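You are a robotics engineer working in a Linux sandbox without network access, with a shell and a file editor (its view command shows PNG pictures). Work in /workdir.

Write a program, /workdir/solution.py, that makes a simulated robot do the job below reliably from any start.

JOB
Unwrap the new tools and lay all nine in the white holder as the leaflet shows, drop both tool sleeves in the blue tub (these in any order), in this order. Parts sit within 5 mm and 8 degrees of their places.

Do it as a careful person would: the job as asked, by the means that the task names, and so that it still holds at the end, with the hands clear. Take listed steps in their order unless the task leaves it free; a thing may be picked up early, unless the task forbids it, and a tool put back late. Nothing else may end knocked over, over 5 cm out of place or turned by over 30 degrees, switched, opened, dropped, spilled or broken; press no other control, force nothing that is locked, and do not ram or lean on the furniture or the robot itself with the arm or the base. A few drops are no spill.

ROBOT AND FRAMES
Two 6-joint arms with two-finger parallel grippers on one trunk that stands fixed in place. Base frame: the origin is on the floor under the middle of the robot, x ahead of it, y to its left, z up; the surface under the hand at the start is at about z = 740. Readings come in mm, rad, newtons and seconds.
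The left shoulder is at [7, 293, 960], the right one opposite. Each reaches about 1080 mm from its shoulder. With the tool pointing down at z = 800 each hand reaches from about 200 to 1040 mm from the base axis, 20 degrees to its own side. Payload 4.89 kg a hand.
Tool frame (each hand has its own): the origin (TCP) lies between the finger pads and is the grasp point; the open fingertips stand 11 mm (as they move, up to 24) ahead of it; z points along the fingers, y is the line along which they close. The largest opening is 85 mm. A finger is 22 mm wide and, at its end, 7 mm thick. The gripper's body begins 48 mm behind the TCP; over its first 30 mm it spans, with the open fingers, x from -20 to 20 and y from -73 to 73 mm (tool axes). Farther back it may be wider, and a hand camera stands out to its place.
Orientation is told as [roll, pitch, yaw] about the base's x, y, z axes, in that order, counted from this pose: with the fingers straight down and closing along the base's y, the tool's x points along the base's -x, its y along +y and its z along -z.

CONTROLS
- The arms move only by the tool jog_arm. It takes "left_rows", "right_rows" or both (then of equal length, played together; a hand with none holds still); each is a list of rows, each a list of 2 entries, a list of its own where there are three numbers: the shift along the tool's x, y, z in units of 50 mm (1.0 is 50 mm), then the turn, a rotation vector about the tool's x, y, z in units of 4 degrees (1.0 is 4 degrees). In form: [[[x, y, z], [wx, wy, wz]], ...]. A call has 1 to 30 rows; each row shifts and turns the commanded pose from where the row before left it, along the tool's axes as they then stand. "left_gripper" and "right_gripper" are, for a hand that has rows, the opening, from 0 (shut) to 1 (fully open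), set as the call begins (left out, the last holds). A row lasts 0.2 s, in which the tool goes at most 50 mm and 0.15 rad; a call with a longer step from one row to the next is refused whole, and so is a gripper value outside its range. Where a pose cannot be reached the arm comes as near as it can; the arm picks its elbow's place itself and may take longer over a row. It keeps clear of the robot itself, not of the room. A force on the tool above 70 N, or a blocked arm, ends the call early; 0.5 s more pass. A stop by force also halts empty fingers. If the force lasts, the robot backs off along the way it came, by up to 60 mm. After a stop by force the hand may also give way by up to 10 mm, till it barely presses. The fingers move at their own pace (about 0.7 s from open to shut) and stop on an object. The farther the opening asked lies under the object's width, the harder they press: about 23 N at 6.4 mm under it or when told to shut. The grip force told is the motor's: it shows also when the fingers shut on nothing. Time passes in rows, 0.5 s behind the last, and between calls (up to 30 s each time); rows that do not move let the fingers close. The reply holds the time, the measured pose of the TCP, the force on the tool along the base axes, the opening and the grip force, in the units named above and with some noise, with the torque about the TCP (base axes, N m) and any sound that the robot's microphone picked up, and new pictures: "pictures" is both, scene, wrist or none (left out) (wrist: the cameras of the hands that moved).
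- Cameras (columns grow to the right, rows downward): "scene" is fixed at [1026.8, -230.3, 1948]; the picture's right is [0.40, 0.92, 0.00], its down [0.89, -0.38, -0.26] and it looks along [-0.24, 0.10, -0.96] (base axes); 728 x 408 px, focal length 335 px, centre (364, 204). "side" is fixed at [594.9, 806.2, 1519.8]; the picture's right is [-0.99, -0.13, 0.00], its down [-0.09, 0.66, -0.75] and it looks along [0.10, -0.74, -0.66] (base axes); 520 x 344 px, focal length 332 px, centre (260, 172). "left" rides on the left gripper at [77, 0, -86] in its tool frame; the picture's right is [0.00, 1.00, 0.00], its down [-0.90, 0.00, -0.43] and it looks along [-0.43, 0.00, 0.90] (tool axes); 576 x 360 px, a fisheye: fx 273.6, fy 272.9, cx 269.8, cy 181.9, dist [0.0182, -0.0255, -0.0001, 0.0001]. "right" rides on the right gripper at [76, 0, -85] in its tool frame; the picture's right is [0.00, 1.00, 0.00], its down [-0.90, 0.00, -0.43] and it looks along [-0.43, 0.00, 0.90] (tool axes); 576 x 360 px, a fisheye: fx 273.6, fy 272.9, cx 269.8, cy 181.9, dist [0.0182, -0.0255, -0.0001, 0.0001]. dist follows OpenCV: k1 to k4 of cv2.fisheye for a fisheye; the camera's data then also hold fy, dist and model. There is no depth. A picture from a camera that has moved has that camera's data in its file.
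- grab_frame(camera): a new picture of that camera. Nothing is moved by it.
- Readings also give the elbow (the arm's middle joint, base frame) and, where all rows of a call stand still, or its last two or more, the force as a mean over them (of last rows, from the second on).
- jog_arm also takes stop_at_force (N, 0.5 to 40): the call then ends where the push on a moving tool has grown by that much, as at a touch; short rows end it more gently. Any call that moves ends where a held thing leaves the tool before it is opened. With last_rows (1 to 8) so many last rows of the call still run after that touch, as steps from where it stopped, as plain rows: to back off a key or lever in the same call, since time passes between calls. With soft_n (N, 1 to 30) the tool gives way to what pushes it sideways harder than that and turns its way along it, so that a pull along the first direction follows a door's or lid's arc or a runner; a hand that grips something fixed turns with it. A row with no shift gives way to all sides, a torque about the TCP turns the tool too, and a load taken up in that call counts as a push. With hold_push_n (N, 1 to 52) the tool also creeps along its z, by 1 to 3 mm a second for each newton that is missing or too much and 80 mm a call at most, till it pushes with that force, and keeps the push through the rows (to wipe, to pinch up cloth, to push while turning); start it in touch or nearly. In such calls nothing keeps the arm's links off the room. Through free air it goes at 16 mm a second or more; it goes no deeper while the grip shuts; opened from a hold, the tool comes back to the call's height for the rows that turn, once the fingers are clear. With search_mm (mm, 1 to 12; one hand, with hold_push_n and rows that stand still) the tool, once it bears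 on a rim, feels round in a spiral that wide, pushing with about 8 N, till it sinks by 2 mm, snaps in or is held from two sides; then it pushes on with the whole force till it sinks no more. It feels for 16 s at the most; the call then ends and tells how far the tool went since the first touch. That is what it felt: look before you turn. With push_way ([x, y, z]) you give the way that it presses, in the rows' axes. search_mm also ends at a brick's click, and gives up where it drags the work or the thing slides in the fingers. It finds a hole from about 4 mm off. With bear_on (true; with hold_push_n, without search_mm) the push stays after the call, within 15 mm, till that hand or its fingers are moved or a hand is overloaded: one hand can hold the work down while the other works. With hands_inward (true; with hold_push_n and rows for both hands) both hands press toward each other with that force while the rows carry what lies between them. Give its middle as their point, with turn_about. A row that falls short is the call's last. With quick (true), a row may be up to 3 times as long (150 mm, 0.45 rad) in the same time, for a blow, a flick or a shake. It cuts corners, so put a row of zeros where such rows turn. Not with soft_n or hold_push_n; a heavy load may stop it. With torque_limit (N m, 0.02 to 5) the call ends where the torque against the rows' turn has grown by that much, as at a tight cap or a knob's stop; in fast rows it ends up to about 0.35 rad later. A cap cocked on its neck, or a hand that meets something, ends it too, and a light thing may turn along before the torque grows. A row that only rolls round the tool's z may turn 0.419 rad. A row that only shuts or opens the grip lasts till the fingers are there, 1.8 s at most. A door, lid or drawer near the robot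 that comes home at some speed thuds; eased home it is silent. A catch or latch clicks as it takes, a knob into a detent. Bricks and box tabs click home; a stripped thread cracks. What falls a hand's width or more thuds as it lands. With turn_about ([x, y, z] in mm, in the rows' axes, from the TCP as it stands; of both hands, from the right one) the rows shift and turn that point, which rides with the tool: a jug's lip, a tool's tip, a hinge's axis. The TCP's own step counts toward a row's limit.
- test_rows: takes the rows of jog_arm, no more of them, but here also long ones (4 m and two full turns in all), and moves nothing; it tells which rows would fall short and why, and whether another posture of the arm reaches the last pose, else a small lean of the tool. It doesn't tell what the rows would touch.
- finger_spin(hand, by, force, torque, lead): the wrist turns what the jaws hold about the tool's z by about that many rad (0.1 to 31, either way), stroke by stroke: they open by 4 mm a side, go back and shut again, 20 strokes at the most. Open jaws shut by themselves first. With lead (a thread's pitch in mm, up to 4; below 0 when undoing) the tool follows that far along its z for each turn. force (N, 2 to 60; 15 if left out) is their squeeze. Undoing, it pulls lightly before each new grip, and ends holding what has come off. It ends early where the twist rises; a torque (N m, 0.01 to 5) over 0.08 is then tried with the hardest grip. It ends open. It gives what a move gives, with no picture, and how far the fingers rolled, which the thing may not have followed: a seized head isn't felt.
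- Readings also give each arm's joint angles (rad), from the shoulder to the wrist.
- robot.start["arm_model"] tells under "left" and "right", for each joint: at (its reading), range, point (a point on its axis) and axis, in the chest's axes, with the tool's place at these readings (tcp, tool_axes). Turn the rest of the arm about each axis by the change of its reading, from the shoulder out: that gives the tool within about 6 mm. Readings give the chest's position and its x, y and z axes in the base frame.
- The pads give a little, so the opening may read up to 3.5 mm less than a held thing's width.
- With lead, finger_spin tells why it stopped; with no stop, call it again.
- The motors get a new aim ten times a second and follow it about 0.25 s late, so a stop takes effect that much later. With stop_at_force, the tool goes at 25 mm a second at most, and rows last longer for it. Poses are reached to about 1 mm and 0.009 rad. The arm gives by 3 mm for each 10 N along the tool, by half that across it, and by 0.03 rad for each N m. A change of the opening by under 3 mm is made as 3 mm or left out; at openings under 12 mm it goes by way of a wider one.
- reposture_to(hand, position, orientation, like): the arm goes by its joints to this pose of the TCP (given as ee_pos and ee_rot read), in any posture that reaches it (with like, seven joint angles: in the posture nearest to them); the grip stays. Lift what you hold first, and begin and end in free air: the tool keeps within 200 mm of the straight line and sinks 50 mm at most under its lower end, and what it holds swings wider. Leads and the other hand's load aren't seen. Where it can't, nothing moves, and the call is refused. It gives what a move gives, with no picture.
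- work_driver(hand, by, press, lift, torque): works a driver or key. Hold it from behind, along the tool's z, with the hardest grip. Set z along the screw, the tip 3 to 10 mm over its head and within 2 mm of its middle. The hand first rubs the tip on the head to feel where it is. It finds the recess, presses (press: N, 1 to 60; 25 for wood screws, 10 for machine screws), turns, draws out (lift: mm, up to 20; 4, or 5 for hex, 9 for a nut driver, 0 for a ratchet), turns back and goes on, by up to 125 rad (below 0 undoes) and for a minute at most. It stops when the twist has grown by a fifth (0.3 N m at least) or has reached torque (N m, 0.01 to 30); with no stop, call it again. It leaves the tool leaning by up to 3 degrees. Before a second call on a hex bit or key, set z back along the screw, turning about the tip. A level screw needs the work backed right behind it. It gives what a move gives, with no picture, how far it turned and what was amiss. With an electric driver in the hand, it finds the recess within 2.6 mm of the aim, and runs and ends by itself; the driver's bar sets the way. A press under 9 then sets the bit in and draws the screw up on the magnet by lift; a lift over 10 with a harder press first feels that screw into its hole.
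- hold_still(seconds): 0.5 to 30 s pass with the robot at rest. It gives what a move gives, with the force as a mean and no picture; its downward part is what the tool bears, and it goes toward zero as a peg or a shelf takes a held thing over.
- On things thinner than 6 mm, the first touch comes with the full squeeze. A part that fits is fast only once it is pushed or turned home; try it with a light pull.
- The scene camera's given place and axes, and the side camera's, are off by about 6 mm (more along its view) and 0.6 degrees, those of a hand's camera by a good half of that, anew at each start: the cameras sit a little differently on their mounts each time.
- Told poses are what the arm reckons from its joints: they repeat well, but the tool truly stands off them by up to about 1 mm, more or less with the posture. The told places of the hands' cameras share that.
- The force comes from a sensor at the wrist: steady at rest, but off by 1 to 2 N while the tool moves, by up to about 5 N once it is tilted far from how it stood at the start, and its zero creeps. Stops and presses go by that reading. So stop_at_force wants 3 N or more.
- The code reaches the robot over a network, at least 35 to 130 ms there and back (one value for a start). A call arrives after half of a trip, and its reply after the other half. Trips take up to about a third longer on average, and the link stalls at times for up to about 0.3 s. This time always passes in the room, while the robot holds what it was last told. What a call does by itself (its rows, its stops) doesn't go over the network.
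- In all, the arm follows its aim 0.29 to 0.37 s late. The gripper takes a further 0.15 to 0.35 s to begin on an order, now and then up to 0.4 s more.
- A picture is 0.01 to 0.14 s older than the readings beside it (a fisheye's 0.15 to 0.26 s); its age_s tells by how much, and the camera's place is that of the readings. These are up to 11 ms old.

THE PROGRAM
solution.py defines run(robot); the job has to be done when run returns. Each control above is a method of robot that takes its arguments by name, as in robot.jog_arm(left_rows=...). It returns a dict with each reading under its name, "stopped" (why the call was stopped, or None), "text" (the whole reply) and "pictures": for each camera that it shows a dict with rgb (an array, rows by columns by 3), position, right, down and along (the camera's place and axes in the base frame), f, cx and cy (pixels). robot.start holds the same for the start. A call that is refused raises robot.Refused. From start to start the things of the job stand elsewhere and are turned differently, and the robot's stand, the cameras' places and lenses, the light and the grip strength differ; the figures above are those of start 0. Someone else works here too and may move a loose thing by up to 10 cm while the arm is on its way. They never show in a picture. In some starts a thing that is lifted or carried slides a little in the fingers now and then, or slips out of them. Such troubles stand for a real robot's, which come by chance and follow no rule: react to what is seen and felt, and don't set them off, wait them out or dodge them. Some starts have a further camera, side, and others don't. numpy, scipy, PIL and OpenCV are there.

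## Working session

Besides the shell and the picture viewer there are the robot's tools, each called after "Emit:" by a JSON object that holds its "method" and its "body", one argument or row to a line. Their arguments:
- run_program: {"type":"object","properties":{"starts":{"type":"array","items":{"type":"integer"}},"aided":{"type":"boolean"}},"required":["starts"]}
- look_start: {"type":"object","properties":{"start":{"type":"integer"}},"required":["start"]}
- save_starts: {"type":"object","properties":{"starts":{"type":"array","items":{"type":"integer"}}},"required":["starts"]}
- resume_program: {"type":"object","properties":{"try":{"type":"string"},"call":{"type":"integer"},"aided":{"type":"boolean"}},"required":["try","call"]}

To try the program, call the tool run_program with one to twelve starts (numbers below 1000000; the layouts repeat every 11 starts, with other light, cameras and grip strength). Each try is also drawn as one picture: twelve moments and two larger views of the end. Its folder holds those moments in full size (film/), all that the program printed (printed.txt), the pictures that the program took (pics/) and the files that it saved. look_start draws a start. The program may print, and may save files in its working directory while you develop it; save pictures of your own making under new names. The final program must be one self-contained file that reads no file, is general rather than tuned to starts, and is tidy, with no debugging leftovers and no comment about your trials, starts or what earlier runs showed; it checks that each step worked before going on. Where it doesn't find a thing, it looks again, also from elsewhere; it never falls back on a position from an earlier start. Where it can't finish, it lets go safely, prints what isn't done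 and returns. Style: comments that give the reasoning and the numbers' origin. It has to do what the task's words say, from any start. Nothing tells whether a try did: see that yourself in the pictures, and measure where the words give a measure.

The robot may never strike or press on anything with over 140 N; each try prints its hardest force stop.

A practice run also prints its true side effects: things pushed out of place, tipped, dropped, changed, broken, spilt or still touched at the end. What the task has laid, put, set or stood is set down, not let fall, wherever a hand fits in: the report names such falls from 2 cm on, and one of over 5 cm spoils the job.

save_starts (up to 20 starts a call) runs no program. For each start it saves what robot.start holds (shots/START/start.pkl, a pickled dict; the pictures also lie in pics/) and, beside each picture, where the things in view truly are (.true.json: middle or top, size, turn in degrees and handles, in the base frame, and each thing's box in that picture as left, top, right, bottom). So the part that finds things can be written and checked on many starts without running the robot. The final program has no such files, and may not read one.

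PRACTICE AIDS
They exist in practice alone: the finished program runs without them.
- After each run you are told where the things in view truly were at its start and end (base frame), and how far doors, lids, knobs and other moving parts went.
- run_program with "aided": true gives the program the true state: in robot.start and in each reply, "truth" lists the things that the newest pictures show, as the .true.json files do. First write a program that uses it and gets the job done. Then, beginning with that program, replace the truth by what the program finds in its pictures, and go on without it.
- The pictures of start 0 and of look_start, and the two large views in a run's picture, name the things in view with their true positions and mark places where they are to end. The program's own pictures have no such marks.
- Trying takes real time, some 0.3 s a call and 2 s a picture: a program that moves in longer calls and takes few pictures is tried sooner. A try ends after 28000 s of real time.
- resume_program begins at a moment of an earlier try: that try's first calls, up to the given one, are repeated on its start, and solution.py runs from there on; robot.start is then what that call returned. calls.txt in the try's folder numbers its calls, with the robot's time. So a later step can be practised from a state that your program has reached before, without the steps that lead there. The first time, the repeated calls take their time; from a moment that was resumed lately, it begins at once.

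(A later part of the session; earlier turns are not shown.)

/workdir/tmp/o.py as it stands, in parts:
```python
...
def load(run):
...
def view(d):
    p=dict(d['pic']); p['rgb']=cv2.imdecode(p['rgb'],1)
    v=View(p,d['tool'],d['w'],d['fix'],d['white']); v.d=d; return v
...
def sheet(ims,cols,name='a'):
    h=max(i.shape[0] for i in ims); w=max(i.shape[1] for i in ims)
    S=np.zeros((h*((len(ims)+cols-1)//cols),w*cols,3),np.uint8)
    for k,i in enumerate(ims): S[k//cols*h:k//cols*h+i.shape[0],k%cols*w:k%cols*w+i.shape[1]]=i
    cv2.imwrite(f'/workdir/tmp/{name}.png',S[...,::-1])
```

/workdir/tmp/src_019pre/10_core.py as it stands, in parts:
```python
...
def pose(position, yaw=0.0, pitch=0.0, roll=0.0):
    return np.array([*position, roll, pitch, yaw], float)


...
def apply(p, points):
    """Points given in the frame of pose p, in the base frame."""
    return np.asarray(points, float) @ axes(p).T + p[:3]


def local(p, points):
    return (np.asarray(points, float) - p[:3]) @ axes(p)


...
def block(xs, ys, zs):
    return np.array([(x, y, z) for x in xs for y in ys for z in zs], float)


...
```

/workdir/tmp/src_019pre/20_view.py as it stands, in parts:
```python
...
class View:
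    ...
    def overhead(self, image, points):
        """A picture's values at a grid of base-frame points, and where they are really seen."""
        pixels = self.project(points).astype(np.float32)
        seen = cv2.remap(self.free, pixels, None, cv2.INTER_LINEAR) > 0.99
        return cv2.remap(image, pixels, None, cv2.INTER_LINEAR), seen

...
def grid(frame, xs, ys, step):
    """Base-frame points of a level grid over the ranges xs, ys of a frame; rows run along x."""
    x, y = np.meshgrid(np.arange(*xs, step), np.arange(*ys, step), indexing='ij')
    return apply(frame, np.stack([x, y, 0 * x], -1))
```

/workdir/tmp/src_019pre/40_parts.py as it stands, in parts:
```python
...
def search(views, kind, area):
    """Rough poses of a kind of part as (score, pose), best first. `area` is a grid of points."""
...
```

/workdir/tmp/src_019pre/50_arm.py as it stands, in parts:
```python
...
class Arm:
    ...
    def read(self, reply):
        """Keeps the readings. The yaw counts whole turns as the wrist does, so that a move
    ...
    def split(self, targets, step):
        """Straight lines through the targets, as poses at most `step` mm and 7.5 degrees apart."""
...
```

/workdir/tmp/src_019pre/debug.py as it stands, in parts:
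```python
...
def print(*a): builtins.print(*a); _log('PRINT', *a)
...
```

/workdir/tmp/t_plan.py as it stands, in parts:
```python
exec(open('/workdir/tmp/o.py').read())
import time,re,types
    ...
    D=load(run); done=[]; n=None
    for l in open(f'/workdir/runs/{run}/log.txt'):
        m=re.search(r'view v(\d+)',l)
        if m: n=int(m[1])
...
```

Emit:
{"method": "run_program", "body": {
  "starts": [200,201,202,203,204,205,206,207,208,209,210],
  "aided": true
}}

```text
start 200: the program ran to its end; ended at 747 s after 476 calls; force stops 0; side effects: none; picture: runs/019_start200/film.png
truly, at the start (base frame, mm): blue-handled pot brush middle [611.0, 526.0, 754.0], turned 98.0 degrees; green-handled pot brush middle [729.0, 491.0, 754.0], turned 89.0 degrees; orange-handled pot brush middle [853.0, 483.0, 754.0], turned 86.0 degrees; gravy ladle middle [613.0, -343.0, 746.0], turned 90.0 degrees; cream basting brush middle [712.0, -302.0, 746.0], turned 86.0 degrees; red basting brush middle [828.0, -292.0, 746.0], turned 77.0 degrees; teal vegetable brush middle [1008.0, -242.0, 752.0], turned -53.0 degrees; teal vegetable brush middle [936.0, -418.0, 752.0], turned -29.0 degrees; teal vegetable brush middle [767.0, -450.0, 752.0], turned 169.0 degrees; tool sleeve middle [613.0, -355.0, 746.0]; blue tub middle [931.0, -37.0, 777.0], turned -90.0 degrees; tool sleeve middle [713.0, -325.0, 745.0]
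truly, at the end (base frame, mm): blue-handled pot brush middle [709.0, 215.0, 766.0], turned 0.0 degrees; green-handled pot brush middle [709.0, 119.0, 766.0], turned 0.0 degrees; orange-handled pot brush middle [709.0, 312.0, 766.0], turned 0.0 degrees; gravy ladle middle [699.0, 32.0, 770.0], turned 0.0 degrees; cream basting brush middle [733.0, -95.0, 763.0], turned 0.0 degrees; red basting brush middle [732.0, -33.0, 763.0], turned 0.0 degrees; teal vegetable brush middle [615.0, -158.0, 762.0], turned 0.0 degrees; teal vegetable brush middle [705.0, -159.0, 762.0], turned 0.0 degrees; teal vegetable brush middle [793.0, -159.0, 762.0], turned 180.0 degrees; tool sleeve middle [944.0, 3.0, 755.0]; blue tub middle [931.0, -37.0, 777.0], turned -90.0 degrees; tool sleeve middle [975.0, -28.0, 763.0]
All done.

start 201: the program ran to its end; ended at 782 s after 494 calls; force stops 0; side effects: none; picture: runs/019_start201/film.png
truly, at the start (base frame, mm): blue-handled pot brush middle [673.0, 592.0, 754.0], turned 88.0 degrees; green-handled pot brush middle [786.0, 546.0, 754.0], turned 84.0 degrees; orange-handled pot brush middle [917.0, 496.0, 754.0], turned 85.0 degrees; gravy ladle middle [663.0, -292.0, 746.0], turned 90.0 degrees; cream basting brush middle [902.0, -432.0, 746.0], turned 8.0 degrees; red basting brush middle [827.0, -248.0, 746.0], turned 87.0 degrees; teal vegetable brush middle [930.0, -197.0, 752.0], turned -174.0 degrees; teal vegetable brush middle [1024.0, -259.0, 752.0], turned 102.0 degrees; teal vegetable brush middle [1056.0, -388.0, 752.0], turned -134.0 degrees; tool sleeve middle [663.0, -305.0, 746.0]; blue tub middle [1039.0, -9.0, 777.0], turned -100.0 degrees; tool sleeve middle [763.0, -274.0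, 745.0]
truly, at the end (base frame, mm): blue-handled pot brush middle [758.0, 265.0, 766.0], turned 0.0 degrees; green-handled pot brush middle [758.0, 170.0, 766.0], turned 0.0 degrees; orange-handled pot brush middle [758.0, 362.0, 766.0], turned 0.0 degrees; gravy ladle middle [748.0, 84.0, 771.0], turned -1.0 degrees; cream basting brush middle [783.0, -44.0, 763.0], turned 0.0 degrees; red basting brush middle [780.0, 16.0, 763.0], turned -1.0 degrees; teal vegetable brush middle [844.0, -109.0, 762.0], turned 180.0 degrees; teal vegetable brush middle [755.0, -109.0, 762.0], turned -180.0 degrees; teal vegetable brush middle [666.0, -108.0, 762.0], turned 180.0 degrees; tool sleeve middle [1040.0, -17.0, 758.0]; blue tub middle [1039.0, -9.0, 777.0], turned -100.0 degrees; tool sleeve middle [1065.0, -12.0, 775.0]
All done.

start 202: the program ran to its end; ended at 788 s after 485 calls; force stops 0; side effects: none; picture: runs/019_start202/film.png
truly, at the start (base frame, mm): blue-handled pot brush middle [505.0, 470.0, 754.0], turned 88.0 degrees; green-handled pot brush middle [617.0, 519.0, 754.0], turned 89.0 degrees; orange-handled pot brush middle [807.0, 458.0, 754.0], turned 95.0 degrees; gravy ladle middle [513.0, -342.0, 746.0], turned 90.0 degrees; cream basting brush middle [615.0, -307.0, 746.0], turned 85.0 degrees; red basting brush middle [698.0, -314.0, 746.0], turned 91.0 degrees; teal vegetable brush middle [929.0, -277.0, 752.0], turned 167.0 degrees; teal vegetable brush middle [791.0, -356.0, 752.0], turned 78.0 degrees; teal vegetable brush middle [738.0, -458.0, 752.0], turned -88.0 degrees; tool sleeve middle [513.0, -355.0, 746.0]; blue tub middle [936.0, -146.0, 777.0], turned -176.0 degrees; tool sleeve middle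 [613.0, -325.0, 745.0]
truly, at the end (base frame, mm): blue-handled pot brush middle [608.0, 216.0, 766.0], turned 0.0 degrees; green-handled pot brush middle [609.0, 120.0, 766.0], turned 0.0 degrees; orange-handled pot brush middle [608.0, 311.0, 766.0], turned 0.0 degrees; gravy ladle middle [598.0, 33.0, 770.0], turned -1.0 degrees; cream basting brush middle [631.0, -94.0, 763.0], turned 0.0 degrees; red basting brush middle [630.0, -34.0, 763.0], turned -1.0 degrees; teal vegetable brush middle [515.0, -158.0, 762.0], turned -180.0 degrees; teal vegetable brush middle [604.0, -158.0, 762.0], turned 0.0 degrees; teal vegetable brush middle [694.0, -159.0, 762.0], turned 1.0 degrees; tool sleeve middle [950.0, -126.0, 755.0]; blue tub middle [936.0, -146.0, 777.0], turned -176.0 degrees; tool sleeve middle [963.0, -164.0, 767.0]; tea towel middle [792.0, -618.0, 760.0], its own corners [[904.0, -693.0, 769.0], [904.0, -544.0, 745.0], [691.0, -544.0, 745.0], [682.0, -689.0, 764.0]], 25% lying open; white towel tub middle [793.0, -620.0, 765.0], turned -90.0 degrees
Trying again: the fingers closed to 0 mm on the sleeve
All done.

start 203: the program ran to its end; ended at 769 s after 514 calls; force stops 0; side effects: none; picture: runs/019_start203/film.png
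truly, at the start (base frame, mm): blue-handled pot brush middle [609.0, 498.0, 754.0], turned 94.0 degrees; green-handled pot brush middle [734.0, 533.0, 754.0], turned 98.0 degrees; orange-handled pot brush middle [849.0, 514.0, 754.0], turned 92.0 degrees; gravy ladle middle [613.0, -342.0, 746.0], turned 90.0 degrees; cream basting brush middle [744.0, -458.0, 746.0], turned -170.0 degrees; red basting brush middle [785.0, -307.0, 746.0], turned 100.0 degrees; teal vegetable brush middle [937.0, -293.0, 752.0], turned -7.0 degrees; teal vegetable brush middle [885.0, -462.0, 752.0], turned -179.0 degrees; teal vegetable brush middle [968.0, -370.0, 752.0], turned 175.0 degrees; tool sleeve middle [613.0, -355.0, 746.0]; blue tub middle [1081.0, -132.0, 777.0], turned 160.0 degrees; tool sleeve middle [713.0, -324.0, 745.0]
truly, at the end (base frame, mm): blue-handled pot brush middle [708.0, 216.0, 766.0], turned 0.0 degrees; green-handled pot brush middle [710.0, 120.0, 766.0], turned 0.0 degrees; orange-handled pot brush middle [710.0, 311.0, 766.0], turned 1.0 degrees; gravy ladle middle [699.0, 34.0, 770.0], turned 0.0 degrees; cream basting brush middle [732.0, -95.0, 763.0], turned 0.0 degrees; red basting brush middle [731.0, -33.0, 763.0], turned 0.0 degrees; teal vegetable brush middle [615.0, -158.0, 762.0], turned 1.0 degrees; teal vegetable brush middle [793.0, -159.0, 762.0], turned -180.0 degrees; teal vegetable brush middle [706.0, -158.0, 762.0], turned -179.0 degrees; tool sleeve middle [1096.0, -113.0, 757.0]; blue tub middle [1081.0, -132.0, 777.0], turned 160.0 degrees; tool sleeve middle [1068.0, -145.0, 758.0]
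Trying again: the right arm stopped: stopped in row 13 (right hand): the held thing left the tool; the commanded pose is now the measured one
All done.

start 204: the program ran to its end; ended at 806 s after 494 calls; force stops 0; side effects: none; picture: runs/019_start204/film.png
truly, at the start (base frame, mm): blue-handled pot brush middle [653.0, 348.0, 754.0], turned 91.0 degrees; green-handled pot brush middle [788.0, 346.0, 754.0], turned 96.0 degrees; orange-handled pot brush middle [913.0, 312.0, 754.0], turned 97.0 degrees; gravy ladle middle [663.0, -492.0, 746.0], turned 90.0 degrees; red basting brush middle [867.0, -469.0, 746.0], turned 73.0 degrees; teal vegetable brush middle [1041.0, -552.0, 752.0], turned 174.0 degrees; teal vegetable brush middle [1004.0, -437.0, 752.0], turned 172.0 degrees; teal vegetable brush middle [957.0, -554.0, 752.0], turned 96.0 degrees; tool sleeve middle [663.0, -505.0, 746.0]; blue tub middle [1112.0, -251.0, 777.0], turned -154.0 degrees; tool sleeve middle [763.0, -482.0, 745.0]
truly, at the end (base frame, mm): blue-handled pot brush middle [759.0, 65.0, 766.0], turned 0.0 degrees; green-handled pot brush middle [759.0, -30.0, 766.0], turned 0.0 degrees; orange-handled pot brush middle [758.0, 161.0, 766.0], turned 0.0 degrees; gravy ladle middle [749.0, -117.0, 770.0], turned 0.0 degrees; cream basting brush middle [783.0, -245.0, 763.0], turned 0.0 degrees; red basting brush middle [781.0, -183.0, 763.0], turned 0.0 degrees; teal vegetable brush middle [844.0, -309.0, 762.0], turned -180.0 degrees; teal vegetable brush middle [755.0, -308.0, 762.0], turned 180.0 degrees; teal vegetable brush middle [666.0, -308.0, 762.0], turned -180.0 degrees; tool sleeve middle [1128.0, -236.0, 757.0]; blue tub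 middle [1112.0, -251.0, 777.0], turned -154.0 degrees; tool sleeve middle [1122.0, -277.0, 762.0]
All done.

start 205: the program ran to its end; ended at 1000 s after 622 calls; force stops 0; side effects: none; picture: runs/019_start205/film.png
truly, at the start (base frame, mm): blue-handled pot brush middle [662.0, 581.0, 754.0], turned 82.0 degrees; green-handled pot brush middle [784.0, 591.0, 754.0], turned 96.0 degrees; orange-handled pot brush middle [901.0, 530.0, 754.0], turned 94.0 degrees; gravy ladle middle [663.0, -293.0, 746.0], turned 90.0 degrees; cream basting brush middle [765.0, -245.0, 746.0], turned 94.0 degrees; red basting brush middle [894.0, -198.0, 746.0], turned 176.0 degrees; teal vegetable brush middle [1046.0, -199.0, 752.0], turned -36.0 degrees; teal vegetable brush middle [1021.0, -314.0, 752.0], turned 174.0 degrees; teal vegetable brush middle [890.0, -321.0, 752.0], turned -16.0 degrees; tool sleeve middle [663.0, -305.0, 746.0]; blue tub middle [982.0, -2.0, 777.0], turned -91.0 degrees; tool sleeve middle [762.0, -275.0, 746.0]
truly, at the end (base frame, mm): blue-handled pot brush middle [759.0, 264.0, 766.0], turned 0.0 degrees; green-handled pot brush middle [759.0, 169.0, 766.0], turned 0.0 degrees; orange-handled pot brush middle [759.0, 361.0, 766.0], turned 0.0 degrees; gravy ladle middle [747.0, 83.0, 771.0], turned -1.0 degrees; cream basting brush middle [781.0, -44.0, 763.0], turned 0.0 degrees; red basting brush middle [782.0, 17.0, 763.0], turned 0.0 degrees; teal vegetable brush middle [666.0, -108.0, 762.0], turned 0.0 degrees; teal vegetable brush middle [754.0, -109.0, 762.0], turned -179.0 degrees; teal vegetable brush middle [844.0, -109.0, 762.0], turned 0.0 degrees; tool sleeve middle [976.0, 21.0,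 757.0]; blue tub middle [982.0, -2.0, 777.0], turned -91.0 degrees; tool sleeve middle [1024.0, 6.0, 763.0]
Trying again: the right arm stopped: stopped in row 5 (right hand): the held thing left the tool; the commanded pose is now the measured one
Trying again: the green pot brush slipped out
Trying again: the right arm stopped: stopped in row 6 (right hand): the held thing left the tool; the commanded pose is now the measured one
Trying again: the right arm stopped: stopped in row 16 (right hand): the held thing left the tool; the commanded pose is now the measured one
All done.

start 206: the program ran to its end; ended at 796 s after 503 calls; force stops 0; side effects: none; picture: runs/019_start206/film.png
truly, at the start (base frame, mm): blue-handled pot brush middle [556.0, 398.0, 754.0], turned 101.0 degrees; green-handled pot brush middle [687.0, 375.0, 754.0], turned 84.0 degrees; orange-handled pot brush middle [799.0, 414.0, 754.0], turned 92.0 degrees; gravy ladle middle [563.0, -442.0, 746.0], turned 90.0 degrees; cream basting brush middle [946.0, -401.0, 746.0], turned -84.0 degrees; red basting brush middle [694.0, -562.0, 746.0], turned 16.0 degrees; teal vegetable brush middle [746.0, -371.0, 752.0], turned 176.0 degrees; teal vegetable brush middle [824.0, -467.0, 752.0], turned 26.0 degrees; teal vegetable brush middle [940.0, -554.0, 752.0], turned 54.0 degrees; tool sleeve middle [563.0, -455.0, 746.0]; blue tub middle [891.0, -165.0, 777.0], turned -93.0 degrees; tool sleeve middle [663.0, -424.0, 745.0]
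truly, at the end (base frame, mm): blue-handled pot brush middle [659.0, 116.0, 766.0], turned 0.0 degrees; green-handled pot brush middle [659.0, 19.0, 766.0], turned 0.0 degrees; orange-handled pot brush middle [659.0, 211.0, 766.0], turned 0.0 degrees; gravy ladle middle [646.0, -67.0, 771.0], turned 0.0 degrees; cream basting brush middle [683.0, -195.0, 763.0], turned 0.0 degrees; red basting brush middle [682.0, -133.0, 763.0], turned 0.0 degrees; teal vegetable brush middle [656.0, -258.0, 762.0], turned -180.0 degrees; teal vegetable brush middle [744.0, -258.0, 762.0], turned 0.0 degrees; teal vegetable brush middle [567.0, -258.0, 762.0], turned 0.0 degrees; tool sleeve middle [895.0, -166.0, 755.0]; blue tub middle [891.0, -165.0, 777.0], turned -93.0 degrees; tool sleeve middle [929.0, -170.0, 761.0]
Trying again: the right arm stopped: stopped in row 3 (right hand): the held thing left the tool; the commanded pose is now the measured one
Trying again: the fingers closed to 14 mm on the sleeve
Trying again: the fingers closed to 0 mm on the sleeve
Trying again: the fingers closed to 0 mm on the sleeve
All done.

start 207: the program ran to its end; ended at 900 s after 562 calls; force stops 0; side effects: none; picture: runs/019_start207/film.png
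truly, at the start (base frame, mm): blue-handled pot brush middle [555.0, 376.0, 754.0], turned 86.0 degrees; green-handled pot brush middle [690.0, 386.0, 754.0], turned 89.0 degrees; orange-handled pot brush middle [811.0, 381.0, 754.0], turned 90.0 degrees; gravy ladle middle [563.0, -442.0, 746.0], turned 90.0 degrees; cream basting brush middle [667.0, -422.0, 746.0], turned 84.0 degrees; red basting brush middle [702.0, -564.0, 746.0], turned -11.0 degrees; teal vegetable brush middle [764.0, -403.0, 752.0], turned 160.0 degrees; teal vegetable brush middle [888.0, -445.0, 752.0], turned -134.0 degrees; teal vegetable brush middle [878.0, -544.0, 752.0], turned 171.0 degrees; tool sleeve middle [563.0, -455.0, 746.0]; blue tub middle [1012.0, -184.0, 777.0], turned 51.0 degrees; tool sleeve middle [665.0, -427.0, 746.0]
truly, at the end (base frame, mm): blue-handled pot brush middle [659.0, 116.0, 766.0], turned 0.0 degrees; green-handled pot brush middle [659.0, 19.0, 766.0], turned -1.0 degrees; orange-handled pot brush middle [658.0, 212.0, 766.0], turned 0.0 degrees; gravy ladle middle [646.0, -66.0, 771.0], turned 1.0 degrees; cream basting brush middle [683.0, -194.0, 763.0], turned 1.0 degrees; red basting brush middle [680.0, -134.0, 763.0], turned 0.0 degrees; teal vegetable brush middle [744.0, -258.0, 762.0], turned -179.0 degrees; teal vegetable brush middle [566.0, -258.0, 762.0], turned -180.0 degrees; teal vegetable brush middle [655.0, -257.0, 762.0], turned -179.0 degrees; tool sleeve middle [1012.0, -189.0, 758.0]; blue tub middle [1012.0, -184.0, 777.0], turned 51.0 degrees; tool sleeve middle [1017.0, -185.0, 786.0]
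Trying again: the fingers closed to 0 mm on the sleeve
Trying again: nothing came out of the short sleeve
All done.

start 208: the program ran to its end; ended at 846 s after 503 calls; force stops 0; side effects: none; picture: runs/019_start208/film.png
truly, at the start (base frame, mm): blue-handled pot brush middle [572.0, 485.0, 754.0], turned 92.0 degrees; green-handled pot brush middle [693.0, 513.0, 754.0], turned 87.0 degrees; orange-handled pot brush middle [803.0, 491.0, 754.0], turned 85.0 degrees; gravy ladle middle [563.0, -342.0, 746.0], turned 90.0 degrees; cream basting brush middle [753.0, -447.0, 746.0], turned 3.0 degrees; red basting brush middle [738.0, -313.0, 746.0], turned 86.0 degrees; teal vegetable brush middle [822.0, -247.0, 752.0], turned -82.0 degrees; teal vegetable brush middle [913.0, -248.0, 752.0], turned -164.0 degrees; teal vegetable brush middle [905.0, -444.0, 752.0], turned 102.0 degrees; tool sleeve middle [563.0, -355.0, 746.0]; blue tub middle [890.0, -55.0, 777.0], turned -90.0 degrees; tool sleeve middle [663.0, -324.0, 745.0]; tool row leaflet middle [1016.0, 321.0, 873.0], turned -80.0 degrees
truly, at the end (base frame, mm): blue-handled pot brush middle [660.0, 215.0, 766.0], turned 0.0 degrees; green-handled pot brush middle [659.0, 119.0, 766.0], turned 0.0 degrees; orange-handled pot brush middle [658.0, 311.0, 766.0], turned 0.0 degrees; gravy ladle middle [646.0, 33.0, 771.0], turned 0.0 degrees; cream basting brush middle [685.0, -94.0, 763.0], turned 0.0 degrees; red basting brush middle [682.0, -33.0, 763.0], turned 0.0 degrees; teal vegetable brush middle [744.0, -159.0, 762.0], turned 0.0 degrees; teal vegetable brush middle [566.0, -158.0, 762.0], turned -179.0 degrees; teal vegetable brush middle [655.0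, -158.0, 762.0], turned 180.0 degrees; tool sleeve middle [872.0, -40.0, 753.0]; blue tub middle [890.0, -55.0, 777.0], turned -90.0 degrees; tool sleeve middle [913.0, -46.0, 759.0]; tea towel middle [842.0, -618.0, 760.0], its own corners [[954.0, -693.0, 769.0], [954.0, -544.0, 745.0], [741.0, -544.0, 745.0], [732.0, -689.0, 764.0]], 25% lying open
Trying again: the fingers closed to 0 mm on the sleeve
Trying again: the fingers closed to 0 mm on the sleeve
Trying again: the fingers closed to 0 mm on the sleeve
All done.

start 209: the program ran to its end; ended at 883 s after 548 calls; force stops 0; side effects: none; picture: runs/019_start209/film.png
truly, at the start (base frame, mm): blue-handled pot brush middle [620.0, 330.0, 754.0], turned 87.0 degrees; green-handled pot brush middle [740.0, 350.0, 754.0], turned 90.0 degrees; orange-handled pot brush middle [882.0, 369.0, 754.0], turned 84.0 degrees; gravy ladle middle [613.0, -493.0, 746.0], turned 90.0 degrees; cream basting brush middle [709.0, -440.0, 746.0], turned 89.0 degrees; red basting brush middle [785.0, -510.0, 746.0], turned 84.0 degrees; teal vegetable brush middle [941.0, -345.0, 752.0], turned 175.0 degrees; teal vegetable brush middle [895.0, -474.0, 752.0], turned -117.0 degrees; teal vegetable brush middle [1063.0, -536.0, 752.0], turned 40.0 degrees; tool sleeve middle [613.0, -505.0, 746.0]; blue tub middle [1054.0, -187.0, 777.0], turned -163.0 degrees; tool sleeve middle [713.0, -475.0, 746.0]
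truly, at the end (base frame, mm): blue-handled pot brush middle [709.0, 64.0, 766.0], turned 0.0 degrees; green-handled pot brush middle [708.0, -31.0, 766.0], turned 0.0 degrees; orange-handled pot brush middle [708.0, 161.0, 766.0], turned 0.0 degrees; gravy ladle middle [698.0, -117.0, 770.0], turned 0.0 degrees; cream basting brush middle [734.0, -245.0, 763.0], turned 0.0 degrees; red basting brush middle [730.0, -184.0, 763.0], turned -1.0 degrees; teal vegetable brush middle [794.0, -309.0, 762.0], turned -179.0 degrees; teal vegetable brush middle [615.0, -308.0, 762.0], turned 180.0 degrees; teal vegetable brush middle [704.0, -309.0, 762.0], turned -1.0 degrees; tool sleeve middle [1055.0, -173.0, 755.0]; blue tub middle [1054.0, -187.0, 777.0], turned -163.0 degrees; tool sleeve middle [1071.0, -204.0, 759.0]
Trying again: the fingers did not get hold of the cream basting brush
Trying again: the right arm stopped: stopped in row 11 (right hand): the held thing left the tool; the commanded pose is now the measured one
All done.

start 210: the program ran to its end; ended at 715 s after 453 calls; force stops 0; side effects: none; picture: runs/019_start210/film.png
truly, at the start (base frame, mm): blue-handled pot brush middle [567.0, 490.0, 754.0], turned 89.0 degrees; green-handled pot brush middle [684.0, 519.0, 754.0], turned 82.0 degrees; orange-handled pot brush middle [810.0, 521.0, 754.0], turned 87.0 degrees; gravy ladle middle [563.0, -343.0, 746.0], turned 90.0 degrees; red basting brush middle [738.0, -344.0, 746.0], turned 84.0 degrees; teal vegetable brush middle [841.0, -271.0, 752.0], turned 25.0 degrees; teal vegetable brush middle [920.0, -479.0, 752.0], turned 164.0 degrees; teal vegetable brush middle [749.0, -471.0, 752.0], turned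 -178.0 degrees; tool sleeve middle [563.0, -355.0, 746.0]; blue tub middle [1020.0, -62.0, 777.0], turned -12.0 degrees; tool sleeve middle [663.0, -325.0, 745.0]
truly, at the end (base frame, mm): blue-handled pot brush middle [659.0, 215.0, 766.0], turned 0.0 degrees; green-handled pot brush middle [659.0, 119.0, 766.0], turned 0.0 degrees; orange-handled pot brush middle [658.0, 311.0, 766.0], turned 0.0 degrees; gravy ladle middle [648.0, 33.0, 771.0], turned 1.0 degrees; cream basting brush middle [683.0, -94.0, 763.0], turned 0.0 degrees; red basting brush middle [682.0, -33.0, 763.0], turned 0.0 degrees; teal vegetable brush middle [566.0, -157.0, 762.0], turned 0.0 degrees; teal vegetable brush middle [655.0, -157.0, 762.0], turned -179.0 degrees; teal vegetable brush middle [745.0, -159.0, 762.0], turned 179.0 degrees; tool sleeve middle [1040.0, -63.0, 757.0]; blue tub middle [1020.0, -62.0, 777.0], turned -12.0 degrees; tool sleeve middle [1017.0, -84.0, 760.0]; tea towel middle [841.0, -618.0, 760.0], its own corners [[954.0, -693.0, 769.0], [954.0, -544.0, 745.0], [740.0, -544.0, 745.0], [732.0, -689.0, 764.0]], 25% lying open
All done.
```

```bash
cd /workdir && cp -r src tmp/src_019
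ls runs/019_start200; for s in 202 206 207 208; do echo == $s; grep -nE "PRINT|> unwrap|> drop_in|> pinch|grip 0 -> [0-9]\.|grip 0 -> 1[34]|> free_snag|snag_side|find_tip" runs/019_start$s/log.txt | sed -E 's/ +/ /g; s/, /,/g' | cut -c1-130; done; grep -hE "FORCE|SHORT|SOUND" runs/019*/log.txt | cut -c1-150 | head -30
```

```text
calls.txt
data.pkl
film
film.png
log.txt
pics
printed.txt
solution.py
== 202
68: 98.6 91 c65 > unwrap long sleeve 0
74: 110.4 101 c71 < find_tip [513.3,-471.0,743.1,0.0,0.0,89.7]
76: 114.7 103 c72 > pinch right [513.3,-471.0,743.1,0.0,0.0,89.7] 40
78: 121.8 126 c76 grip 0 -> 1.5
89: 136.5 299 c83 > unwrap long sleeve 1
95: 144.0 305 c87 > unwrap short sleeve 0
100: 148.9 309 c90 > free_snag right . [616.5,-321.5,749.1,0.0,0.0,89.7]
102: 151.8 312 c93 < snag_side 0
105: 155.1 314 c96 < find_tip [613.5,-409.5,743.1,0.0,0.0,89.7]
107: 159.3 317 c97 > pinch right [613.5,-409.5,743.1,0.0,0.0,89.7] 40
109: 166.8 333 c101 grip 0 -> 1.5
120: 182.9 442 c108 > unwrap short sleeve 1
571: 595.9 839 c374 > drop_in_tub long sleeve 0
586: 607.9 849 c380 > pinch right [487.4,-790.0,749.1,0.0,0.0,-91.2] 24 1.50
588: 619.8 884 c384 grip 0 -> 1.5
600: 643.1 1145 c392 > drop_in_tub long sleeve 1
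612: 646.4 1149 c395 > drop_in_tub short sleeve 0
627: 654.6 1157 c401 > pinch right [581.5,-653.3,749.1,0.0,0.0,-91.3] 24 1.50
629: 666.6 1180 c405 grip 0 -> 0.5
630: 666.6 1180 c405 PRINT Trying again: the fingers closed to 0 mm on the sleeve
633: 669.5 1188 c407 > drop_in_tub short sleeve 1
648: 681.2 1199 c413 > pinch right [580.4,-636.6,749.1,0.0,0.0,-86.2] 24 1.50
650: 697.7 1246 c417 grip 0 -> 2.0
661: 718.8 1365 c425 > drop_in_tub short sleeve 2
770: 787.8 1435 c485 PRINT All done.
== 206
67: 93.1 88 c65 > unwrap long sleeve 0
73: 104.1 96 c71 < find_tip [564.5,-569.6,743.6,0.0,0.0,90.4]
75: 109.5 99 c72 > pinch right [564.5,-569.6,743.6,0.0,0.0,90.4] 40
77: 116.7 122 c76 grip 0 -> 1.5
88: 131.0 266 c83 > unwrap long sleeve 1
94: 139.7 273 c87 > unwrap short sleeve 0
100: 147.5 280 c93 < find_tip [664.4,-508.9,743.6,0.0,0.0,90.0]
101: 147.5 280 c93 > pinch right [664.4,-508.9,743.6,0.0,0.0,90.0] 40
103: 154.4 297 c97 grip 0 -> 1.5
106: 155.7 311 c98 PRINT Trying again: the right arm stopped: stopped in row 3 (right hand): the held thing left the tool; the com
109: 158.4 313 c100 > unwrap short sleeve 1
115: 163.8 318 c106 < find_tip [664.9,-490.5,743.6,0.0,0.0,84.9]
116: 163.8 318 c106 > pinch right [664.9,-490.5,743.6,0.0,0.0,84.9] 40
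118: 170.2 340 c110 grip 0 -> 14.0
119: 170.2 340 c110 PRINT Trying again: the fingers closed to 14 mm on the sleeve
123: 174.9 375 c113 > unwrap short sleeve 2
129: 180.7 380 c119 < find_tip [676.7,-506.2,743.6,0.0,0.0,108.1]
130: 180.7 380 c119 > pinch right [676.7,-506.2,743.6,0.0,0.0,108.1] 40
132: 187.3 390 c123 grip 0 -> 1.5
139: 198.2 445 c128 > unwrap short sleeve 3
562: 575.5 812 c379 > drop_in_tub long sleeve 0
578: 587.5 821 c385 > pinch right [540.3,-893.3,749.6,0.0,0.0,-89.3] 24 1.50
580: 600.0 857 c389 grip 0 -> 1.5
591: 625.5 1608 c398 > drop_in_tub long sleeve 1
603: 628.4 1611 c401 > drop_in_tub short sleeve 0
618: 636.3 1618 c407 > pinch right [628.1,-757.0,749.6,0.0,0.0,-87.7] 24 1.50
620: 647.7 1636 c411 grip 0 -> 0.0
621: 647.7 1636 c411 PRINT Trying again: the fingers closed to 0 mm on the sleeve
624: 650.5 1645 c413 > drop_in_tub short sleeve 1
639: 664.1 1656 c419 > pinch right [628.0,-757.8,749.6,0.0,0.0,-78.6] 24 1.50
641: 676.4 1673 c423 grip 0 -> 0.0
642: 676.4 1673 c423 PRINT Trying again: the fingers closed to 0 mm on the sleeve
645: 679.2 1680 c425 > drop_in_tub short sleeve 2
660: 691.9 1690 c431 > pinch right [630.7,-757.3,749.6,0.0,0.0,-72.0] 24 1.50
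662: 703.7 1710 c435 grip 0 -> 1.5
674: 727.1 1812 c443 > drop_in_tub short sleeve 3
782: 795.7 1876 c503 PRINT All done.
== 207
67: 95.0 92 c65 > unwrap long sleeve 0
73: 106.7 102 c71 < find_tip [563.9,-568.9,743.0,0.0,0.0,90.3]
75: 111.5 105 c72 > pinch right [563.9,-568.9,743.0,0.0,0.0,90.3] 40
77: 118.6 125 c76 grip 0 -> 1.6
88: 133.2 273 c83 > unwrap long sleeve 1
94: 141.5 280 c87 > unwrap short sleeve 0
99: 146.3 284 c90 > free_snag right . [667.7,-421.7,749.0,0.0,0.0,90.1]
101: 149.1 287 c93 < snag_side -1
103: 149.1 287 c93 > pinch right [689.5,-334.2,743.0,0.0,0.0,90.1] 25
105: 156.6 304 c97 grip 0 -> 0.4
106: 156.6 304 c97 PRINT Trying again: the fingers closed to 0 mm on the sleeve
109: 159.5 316 c99 > unwrap short sleeve 1
127: 194.4 347 c123 > free_snag right . [665.1,-418.1,749.0,0.0,0.0,86.7]
129: 197.4 350 c126 < snag_side -1
131: 197.4 350 c126 > pinch right [688.9,-334.9,743.0,0.0,0.0,86.7] 25
133: 204.2 372 c130 grip 0 -> 0.8
142: 214.3 415 c137 > free_snag right . [681.2,-418.6,749.0,0.0,0.0,87.7]
144: 217.2 418 c140 < snag_side 0
147: 220.4 420 c143 < find_tip [674.0,-507.4,743.0,0.0,0.0,87.7]
150: 225.3 424 c144 > pinch right [674.0,-507.4,743.0,0.0,0.0,87.7] 40
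152: 232.1 445 c148 grip 0 -> 1.6
159: 254.3 645 c154 PRINT Trying again: nothing came out of the short sleeve
164: 260.9 686 c159 > unwrap short sleeve 2
182: 300.6 722 c184 > free_snag right . [701.4,-419.7,749.0,0.0,0.0,72.0]
184: 303.6 725 c187 < snag_side 0
187: 306.8 728 c190 < find_tip [681.4,-505.8,743.0,0.0,0.0,72.0]
189: 312.4 732 c191 > pinch right [681.4,-505.8,743.0,0.0,0.0,72.0] 40
193: 326.1 776 c199 grip 0 -> 1.2
204: 342.1 873 c206 > unwrap short sleeve 3
629: 733.5 1258 c462 > drop_in_tub long sleeve 0
644: 745.7 1269 c468 > pinch right [534.2,-890.4,749.0,0.0,0.0,-86.6] 24 1.50
646: 758.2 1335 c472 grip 0 -> 1.6
658: 783.3 2107 c481 > drop_in_tub long sleeve 1
670: 786.2 2110 c484 > drop_in_tub short sleeve 0
685: 794.6 2118 c490 > pinch right [629.8,-755.7,749.0,0.0,0.0,-85.2] 24 1.50
687: 806.9 2142 c494 grip 0 -> 1.6
699: 830.0 2294 c502 > drop_in_tub short sleeve 1
808: 899.8 2359 c562 PRINT All done.
== 208
69: 95.3 90 c65 > unwrap long sleeve 0
75: 106.8 99 c71 < find_tip [564.6,-469.3,743.1,0.0,0.0,89.9]
77: 111.8 102 c72 > pinch right [564.6,-469.3,743.1,0.0,0.0,89.9] 40
79: 118.8 123 c76 grip 0 -> 1.6
90: 133.6 274 c83 > unwrap long sleeve 1
96: 142.2 280 c87 > unwrap short sleeve 0
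102: 149.5 287 c93 < find_tip [664.7,-409.0,743.1,0.0,0.0,89.9]
103: 149.5 287 c93 > pinch right [664.7,-409.0,743.1,0.0,0.0,89.9] 40
105: 156.6 297 c97 grip 0 -> 1.6
110: 167.5 345 c102 > unwrap short sleeve 1
561: 583.9 747 c367 > drop_in_tub long sleeve 0
576: 596.5 756 c373 > pinch right [533.7,-792.0,749.1,0.0,0.0,-87.7] 24 1.50
578: 609.2 793 c377 grip 0 -> 1.6
588: 635.6 1096 c386 > drop_in_tub long sleeve 1
600: 638.7 1100 c389 > drop_in_tub short sleeve 0
615: 646.9 1107 c395 > pinch right [638.4,-650.8,749.1,0.0,0.0,-92.5] 24 1.50
617: 662.5 1139 c399 grip 0 -> 0.0
618: 662.5 1139 c399 PRINT Trying again: the fingers closed to 0 mm on the sleeve
621: 665.7 1149 c401 > drop_in_tub short sleeve 1
636: 678.9 1161 c407 > pinch right [646.0,-654.3,749.1,0.0,0.0,-86.8] 24 1.50
638: 690.2 1177 c411 grip 0 -> 0.0
639: 690.2 1177 c411 PRINT Trying again: the fingers closed to 0 mm on the sleeve
642: 693.2 1188 c413 > drop_in_tub short sleeve 2
657: 706.2 1199 c419 > pinch right [645.1,-655.1,749.1,0.0,0.0,-82.5] 24 1.50
659: 721.6 1230 c423 grip 0 -> 0.0
660: 721.6 1230 c423 PRINT Trying again: the fingers closed to 0 mm on the sleeve
663: 724.6 1240 c425 > drop_in_tub short sleeve 3
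678: 738.3 1252 c431 > pinch right [644.4,-658.2,749.1,0.0,0.0,-69.2] 24 1.50
680: 754.7 1295 c435 grip 0 -> 1.6
692: 778.6 1435 c443 > drop_in_tub short sleeve 4
800: 846.2 1502 c503 PRINT All done.
 134.6   270 c84    SHORT None [-2.6, -2.5, 2.2, 0.3, 0.0, 0.1] [520.0, 520.0, 1050.0, 0.0, 0.0, 0.0]
 616.1   951 c389   SHORT None [-4.6, 1.9, -0.5, -0.3, 0.4, 0.3] [922.9, -40.8, 955.5, -15.4, -4.4, 90.5]
 586.0   737 c359    SHORT None [-3.3, 0.9, -3.5, -0.3, 0.0, 0.3] [747.1, 82.4, 907.4, 0.0, 0.0, -1.4]
 163.9   481 c97     SHORT None [3.3, 0.8, -4.7, -0.2, 0.7, 0.4] [767.0, -252.8, 948.9, -0.0, -25.0, -90.1]
 192.0   613 c109   SHORT None [1.4, 1.9, -3.8, -0.6, -0.1, -0.1] [520.0, 520.0, 1050.0, 0.0, 0.0, 0.0]
 157.3   342 c97     SHORT None [1.3, 1.7, -4.2, -0.2, 0.5, 0.2] [768.1, -53.2, 949.5, 0.0, -25.0, -89.9]
 802.5  1076 c486    SHORT None [-1.9, 0.6, -4.1, -0.3, 0.2, 0.5] [746.0, 83.0, 908.6, 0.0, 0.0, -1.2]
 188.6   408 c124   SHORT None [-1.3, 1.4, -8.7, -0.4, 0.0, 0.2] [676.7, -506.2, 815.1, 0.0, 0.0, 108.1]
 192.7   425 c125   SHORT None [-0.5, -1.0, 8.7, 0.1, -0.2, -0.0] [639.1, -842.8, 802.6, 0.0, 0.0, 89.8]
 586.5   820 c383    SHORT None [-1.3, 1.6, 3.7, -0.1, 0.1, -0.3] [540.4, -894.3, 905.6, 0.0, 0.0, 90.7]
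 225.3   424 c144    SHORT None [2.0, 0.1, -5.9, -0.3, 0.4, 0.3] [680.8, -202.9, 948.8, 0.0, -25.0, -90.0]
 586.4  1159 c366   SHORT None [2.7, 1.0, -3.0, -0.1, 0.2, -0.1] [1002.0, -65.5, 950.7, 15.3, -28.5, -16.4]
 607.6  1394 c379    SHORT None [3.7, -0.9, -1.7, 0.0, -0.1, 0.3] [646.3, -651.1, 867.9, 0.0, 0.0, 82.8]
 680.5  1551 c417    SHORT None [-3.4, 0.8, -4.4, -0.6, 0.2, 0.0] [647.4, 34.2, 907.4, 0.0, 0.0, 0.2]
```

```bash
cd /workdir && sed -n 600,682p runs/019_start208/log.txt | grep -E "view|spot short|feel|grip" | sed -E 's/ +/ /g; s/, /,/g' | cut -c1-150; cat > tmp/t_fold.py <<'E'
exec(open('/workdir/tmp/o.py').read())
import re
ims=[]
for s in sys.argv[1].split(','):
    run='019_start'+s; D=load(run); n=None; last=None; on=False
    for l in open(f'/workdir/runs/{run}/log.txt'):
        if '> drop_in_tub short' in l: on=True
        m=re.search(r'view v(\d+)',l)
        if m: n=int(m[1])
        m=re.search(r'> pinch right (\[.*?\]) 24',l)
        if m and on: last=(n,np.array(eval(m[1])))
        m=re.search(r'grip 0 -> (.*)',l)
        if m and last:
            v=view(D[last[0]]); at=last[1].copy(); at[2]=743
            A=grid(pose(at[:3],90),(-110,110),(-70,70),0.7)
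            im,seen=v.overhead(v.picture['rgb'],A); im=np.ascontiguousarray(im)
            for sg in (-1,1):
                P=local(pose(at[:3],90),apply(at,block((-11,11),(sg*12,sg*19),[0])))[:,:2]
                cv2.polylines(im,[cv2.convexHull(((P+[110,70])/0.7)[:,::-1].astype(np.int32))],True,(255,0,255),1)
            cv2.putText(im,f'{s} w={m[1]}',(3,12),0,0.45,(255,255,0),1); ims.append(im); last=None
sheet(ims,7)
E
python3 tmp/t_fold.py 202,206,208,200,201,203,205,210
```

```text
 641.2 1102 c392 view v94 right [879.2,-58.0,952.0,-3.9,-1.4,89.5]
 646.9 1107 c395 view v95 right [639.4,-650.7,869.9,-0.1,0.0,87.7]
 646.9 1107 c395 spot short sleeve [638.4,-650.8,749.1,0.0,0.0,87.5] ERR [8.2,2.0,-0.9,0.0,0.0]
 656.8 1119 c398 feel [638.4,-650.8,765.5,0.0,0.0,-92.5] at [639.0,-650.8,765.9,0.1,0.1,-92.3] left 0.74
 662.5 1139 c399 grip 0 -> 0.0
 664.1 1144 c400 grip 15.00 -> 15.2
 673.2 1156 c404 view v96 right [880.6,-58.8,950.1,-3.4,-1.0,89.5]
 678.9 1161 c407 view v97 right [639.1,-651.3,867.5,-0.2,0.0,87.9]
 678.9 1161 c407 spot short sleeve [646.0,-654.3,749.1,0.0,0.0,93.2] ERR [4.6,-1.2,2.1,0.0,0.0]
 688.6 1170 c410 feel [646.0,-654.3,765.5,0.0,0.0,-86.8] at [646.2,-654.9,766.3,-0.1,0.0,-86.9] left 1.01
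 690.2 1177 c411 grip 0 -> 0.0
 691.5 1183 c412 grip 15.00 -> 14.8
 700.5 1194 c416 view v98 right [878.0,-57.3,951.5,-3.7,-1.1,89.6]
 706.2 1199 c419 view v99 right [648.7,-655.4,868.5,-0.1,0.0,93.3]
 706.2 1199 c419 spot short sleeve [645.1,-655.1,749.1,0.0,0.0,97.5] ERR [3.7,-1.6,3.1,0.0,0.0]
 715.8 1209 c422 feel [645.1,-655.1,765.5,0.0,0.0,-82.5] at [645.9,-655.1,765.8,0.0,-0.1,-82.4] left 0.86
 721.6 1230 c423 grip 0 -> 0.0
 723.0 1235 c424 grip 15.00 -> 14.8
 731.7 1247 c428 view v100 right [881.2,-59.6,952.4,-4.0,-1.0,89.5]
 738.3 1252 c431 view v101 right [645.7,-654.6,867.2,0.0,-0.1,97.6]
 738.3 1252 c431 spot short sleeve [644.4,-658.2,749.1,0.0,0.0,110.8] ERR [2.2,-2.3,3.1,0.0,0.0]
 748.9 1262 c434 feel [644.4,-658.2,765.5,0.0,0.0,-69.2] at [644.4,-658.2,765.3,-0.1,0.2,-69.0] left 0.21
 754.7 1295 c435 grip 0 -> 1.6
 769.0 1374 c439 view v102 right [886.7,-55.1,956.8,-5.9,-1.7,89.8]
```

View /workdir/tmp/a.png

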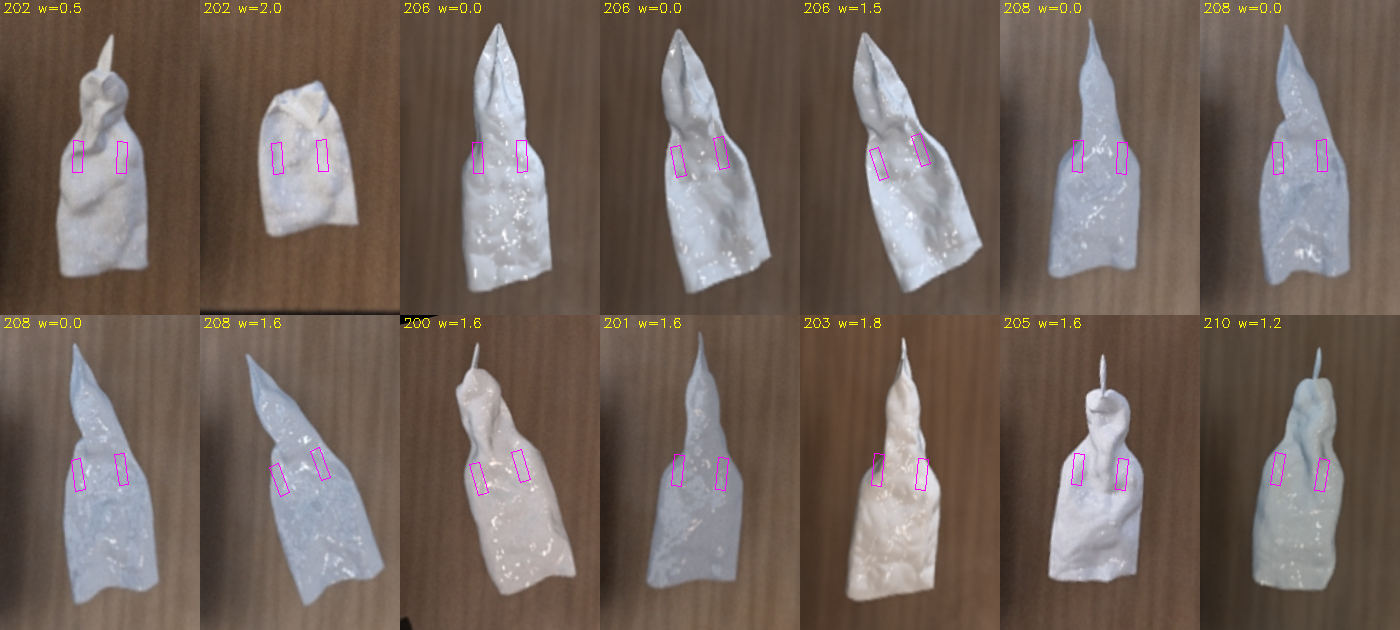

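```bash
cd /workdir && cat > tmp/pinchstat.py <<'E'
import re,sys,glob
for run in [r for p in sys.argv[1].split(',') for r in sorted(glob.glob(f'/workdir/runs/{p}*'))]:
    out=[];name=None;cur=None
    for l in open(run+'/log.txt'):
        m=re.search(r'> drop_in_tub (\w+)',l)
        if m: name=m[1]
        if not name: continue
        m=re.search(r'> pinch right \[(.*?)\] (.*)',l)
        if m: cur=[name[0],m[2],float(m[1].split(',')[2])-10]
        m=re.search(r'feel .* at \[(.*?)\]',l)
        if m and cur: cur.append(float(m[1].split(',')[2])-24.9-cur[2])
        m=re.search(r'grip 0 -> (.*)',l)
        if m and cur: out.append(f"{cur[0]}({cur[1]}) h{cur[-1]:.1f} w{m[1]}"); cur=None
    print(run.split('/')[-1],' | '.join(out))
E
python3 tmp/pinchstat.py 014,016,019
```

```text
014_start22 l(70) h3.9 w1.5 | s(70) h4.9 w1.5
014_start23 s(70) h5.1 w2.1
014_start24 l(70) h5.2 w1.7 | s(70) h4.9 w1.7
014_start25 l(70) h4.9 w1.6 | s(70) h3.7 w1.6
014_start26 l(70) h4.8 w1.5 | s(70) h4.0 w2.0
014_start27 l(70) h3.8 w1.7 | s(70) h4.7 w1.7
014_start28 l(70) h3.9 w1.6 | s(70) h5.0 w2.0
014_start29 l(70) h5.2 w1.5 | s(70) h5.0 w1.5
014_start30 l(70) h4.7 w1.7 | s(70) h4.0 w1.7
014_start31 l(70) h4.4 w1.6
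014_start32 l(70) h4.3 w1.7 | s(70) h4.7 w1.7
016_start33 l(24 1.50) h1.2 w2.0 | s(24 1.50) h2.3 w1.6
016_start34 l(24 1.50) h1.9 w1.6 | s(24 1.50) h1.1 w1.6
016_start35 l(24 1.50) h1.5 w1.5 | s(24 1.50) h1.2 w1.5
016_start36 l(24 1.50) h1.7 w1.7 | s(24 1.50) h1.6 w1.7
016_start37 l(24 1.50) h2.0 w1.5 | s(24 1.50) h1.8 w1.5
016_start38 l(24 1.50) h2.1 w1.6 | s(24 1.50) h1.6 w1.6
016_start39 l(24 1.50) h2.1 w1.6 | s(24 1.50) h1.3 w1.6
016_start40 l(24 1.50) h1.2 w1.5 | s(24 1.50) h2.5 w1.5 | s(24 1.50) h1.2 w1.9
016_start41 l(24 1.50) h1.0 w1.7 | s(24 1.50) h2.3 w1.7
016_start42 l(24 1.50) h1.8 w1.5
016_start43 l(24 1.50) h1.7 w1.6 | s(24 1.50) h1.8 w1.6
019_start200 l(24 1.50) h1.9 w1.6 | s(24 1.50) h2.1 w1.6
019_start201 l(24 1.50) h1.1 w1.6 | s(24 1.50) h1.8 w1.6
019_start202 l(24 1.50) h2.2 w1.5 | s(24 1.50) h1.8 w0.5 | s(24 1.50) h1.4 w2.0
019_start203 l(24 1.50) h1.5 w1.8 | s(24 1.50) h1.0 w1.8
019_start204 l(24 1.50) h1.6 w1.6 | s(24 1.50) h1.2 w1.6
019_start205 l(24 1.50) h1.1 w1.6 | s(24 1.50) h1.2 w1.6
019_start206 l(24 1.50) h1.7 w1.5 | s(24 1.50) h1.9 w0.0 | s(24 1.50) h1.9 w0.0 | s(24 1.50) h1.3 w1.5
019_start207 l(24 1.50) h1.0 w1.6 | s(24 1.50) h0.9 w1.6
019_start208 l(24 1.50) h1.6 w1.6 | s(24 1.50) h1.9 w0.0 | s(24 1.50) h2.3 w0.0 | s(24 1.50) h1.8 w0.0 | s(24 1.50) h1.3 w1.6
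019_start209 l(24 1.50) h0.8 w1.6 | s(24 1.50) h1.3 w1.6
019_start210 l(24 1.50) h1.4 w2.0 | s(24 1.50) h1.6 w1.2
```

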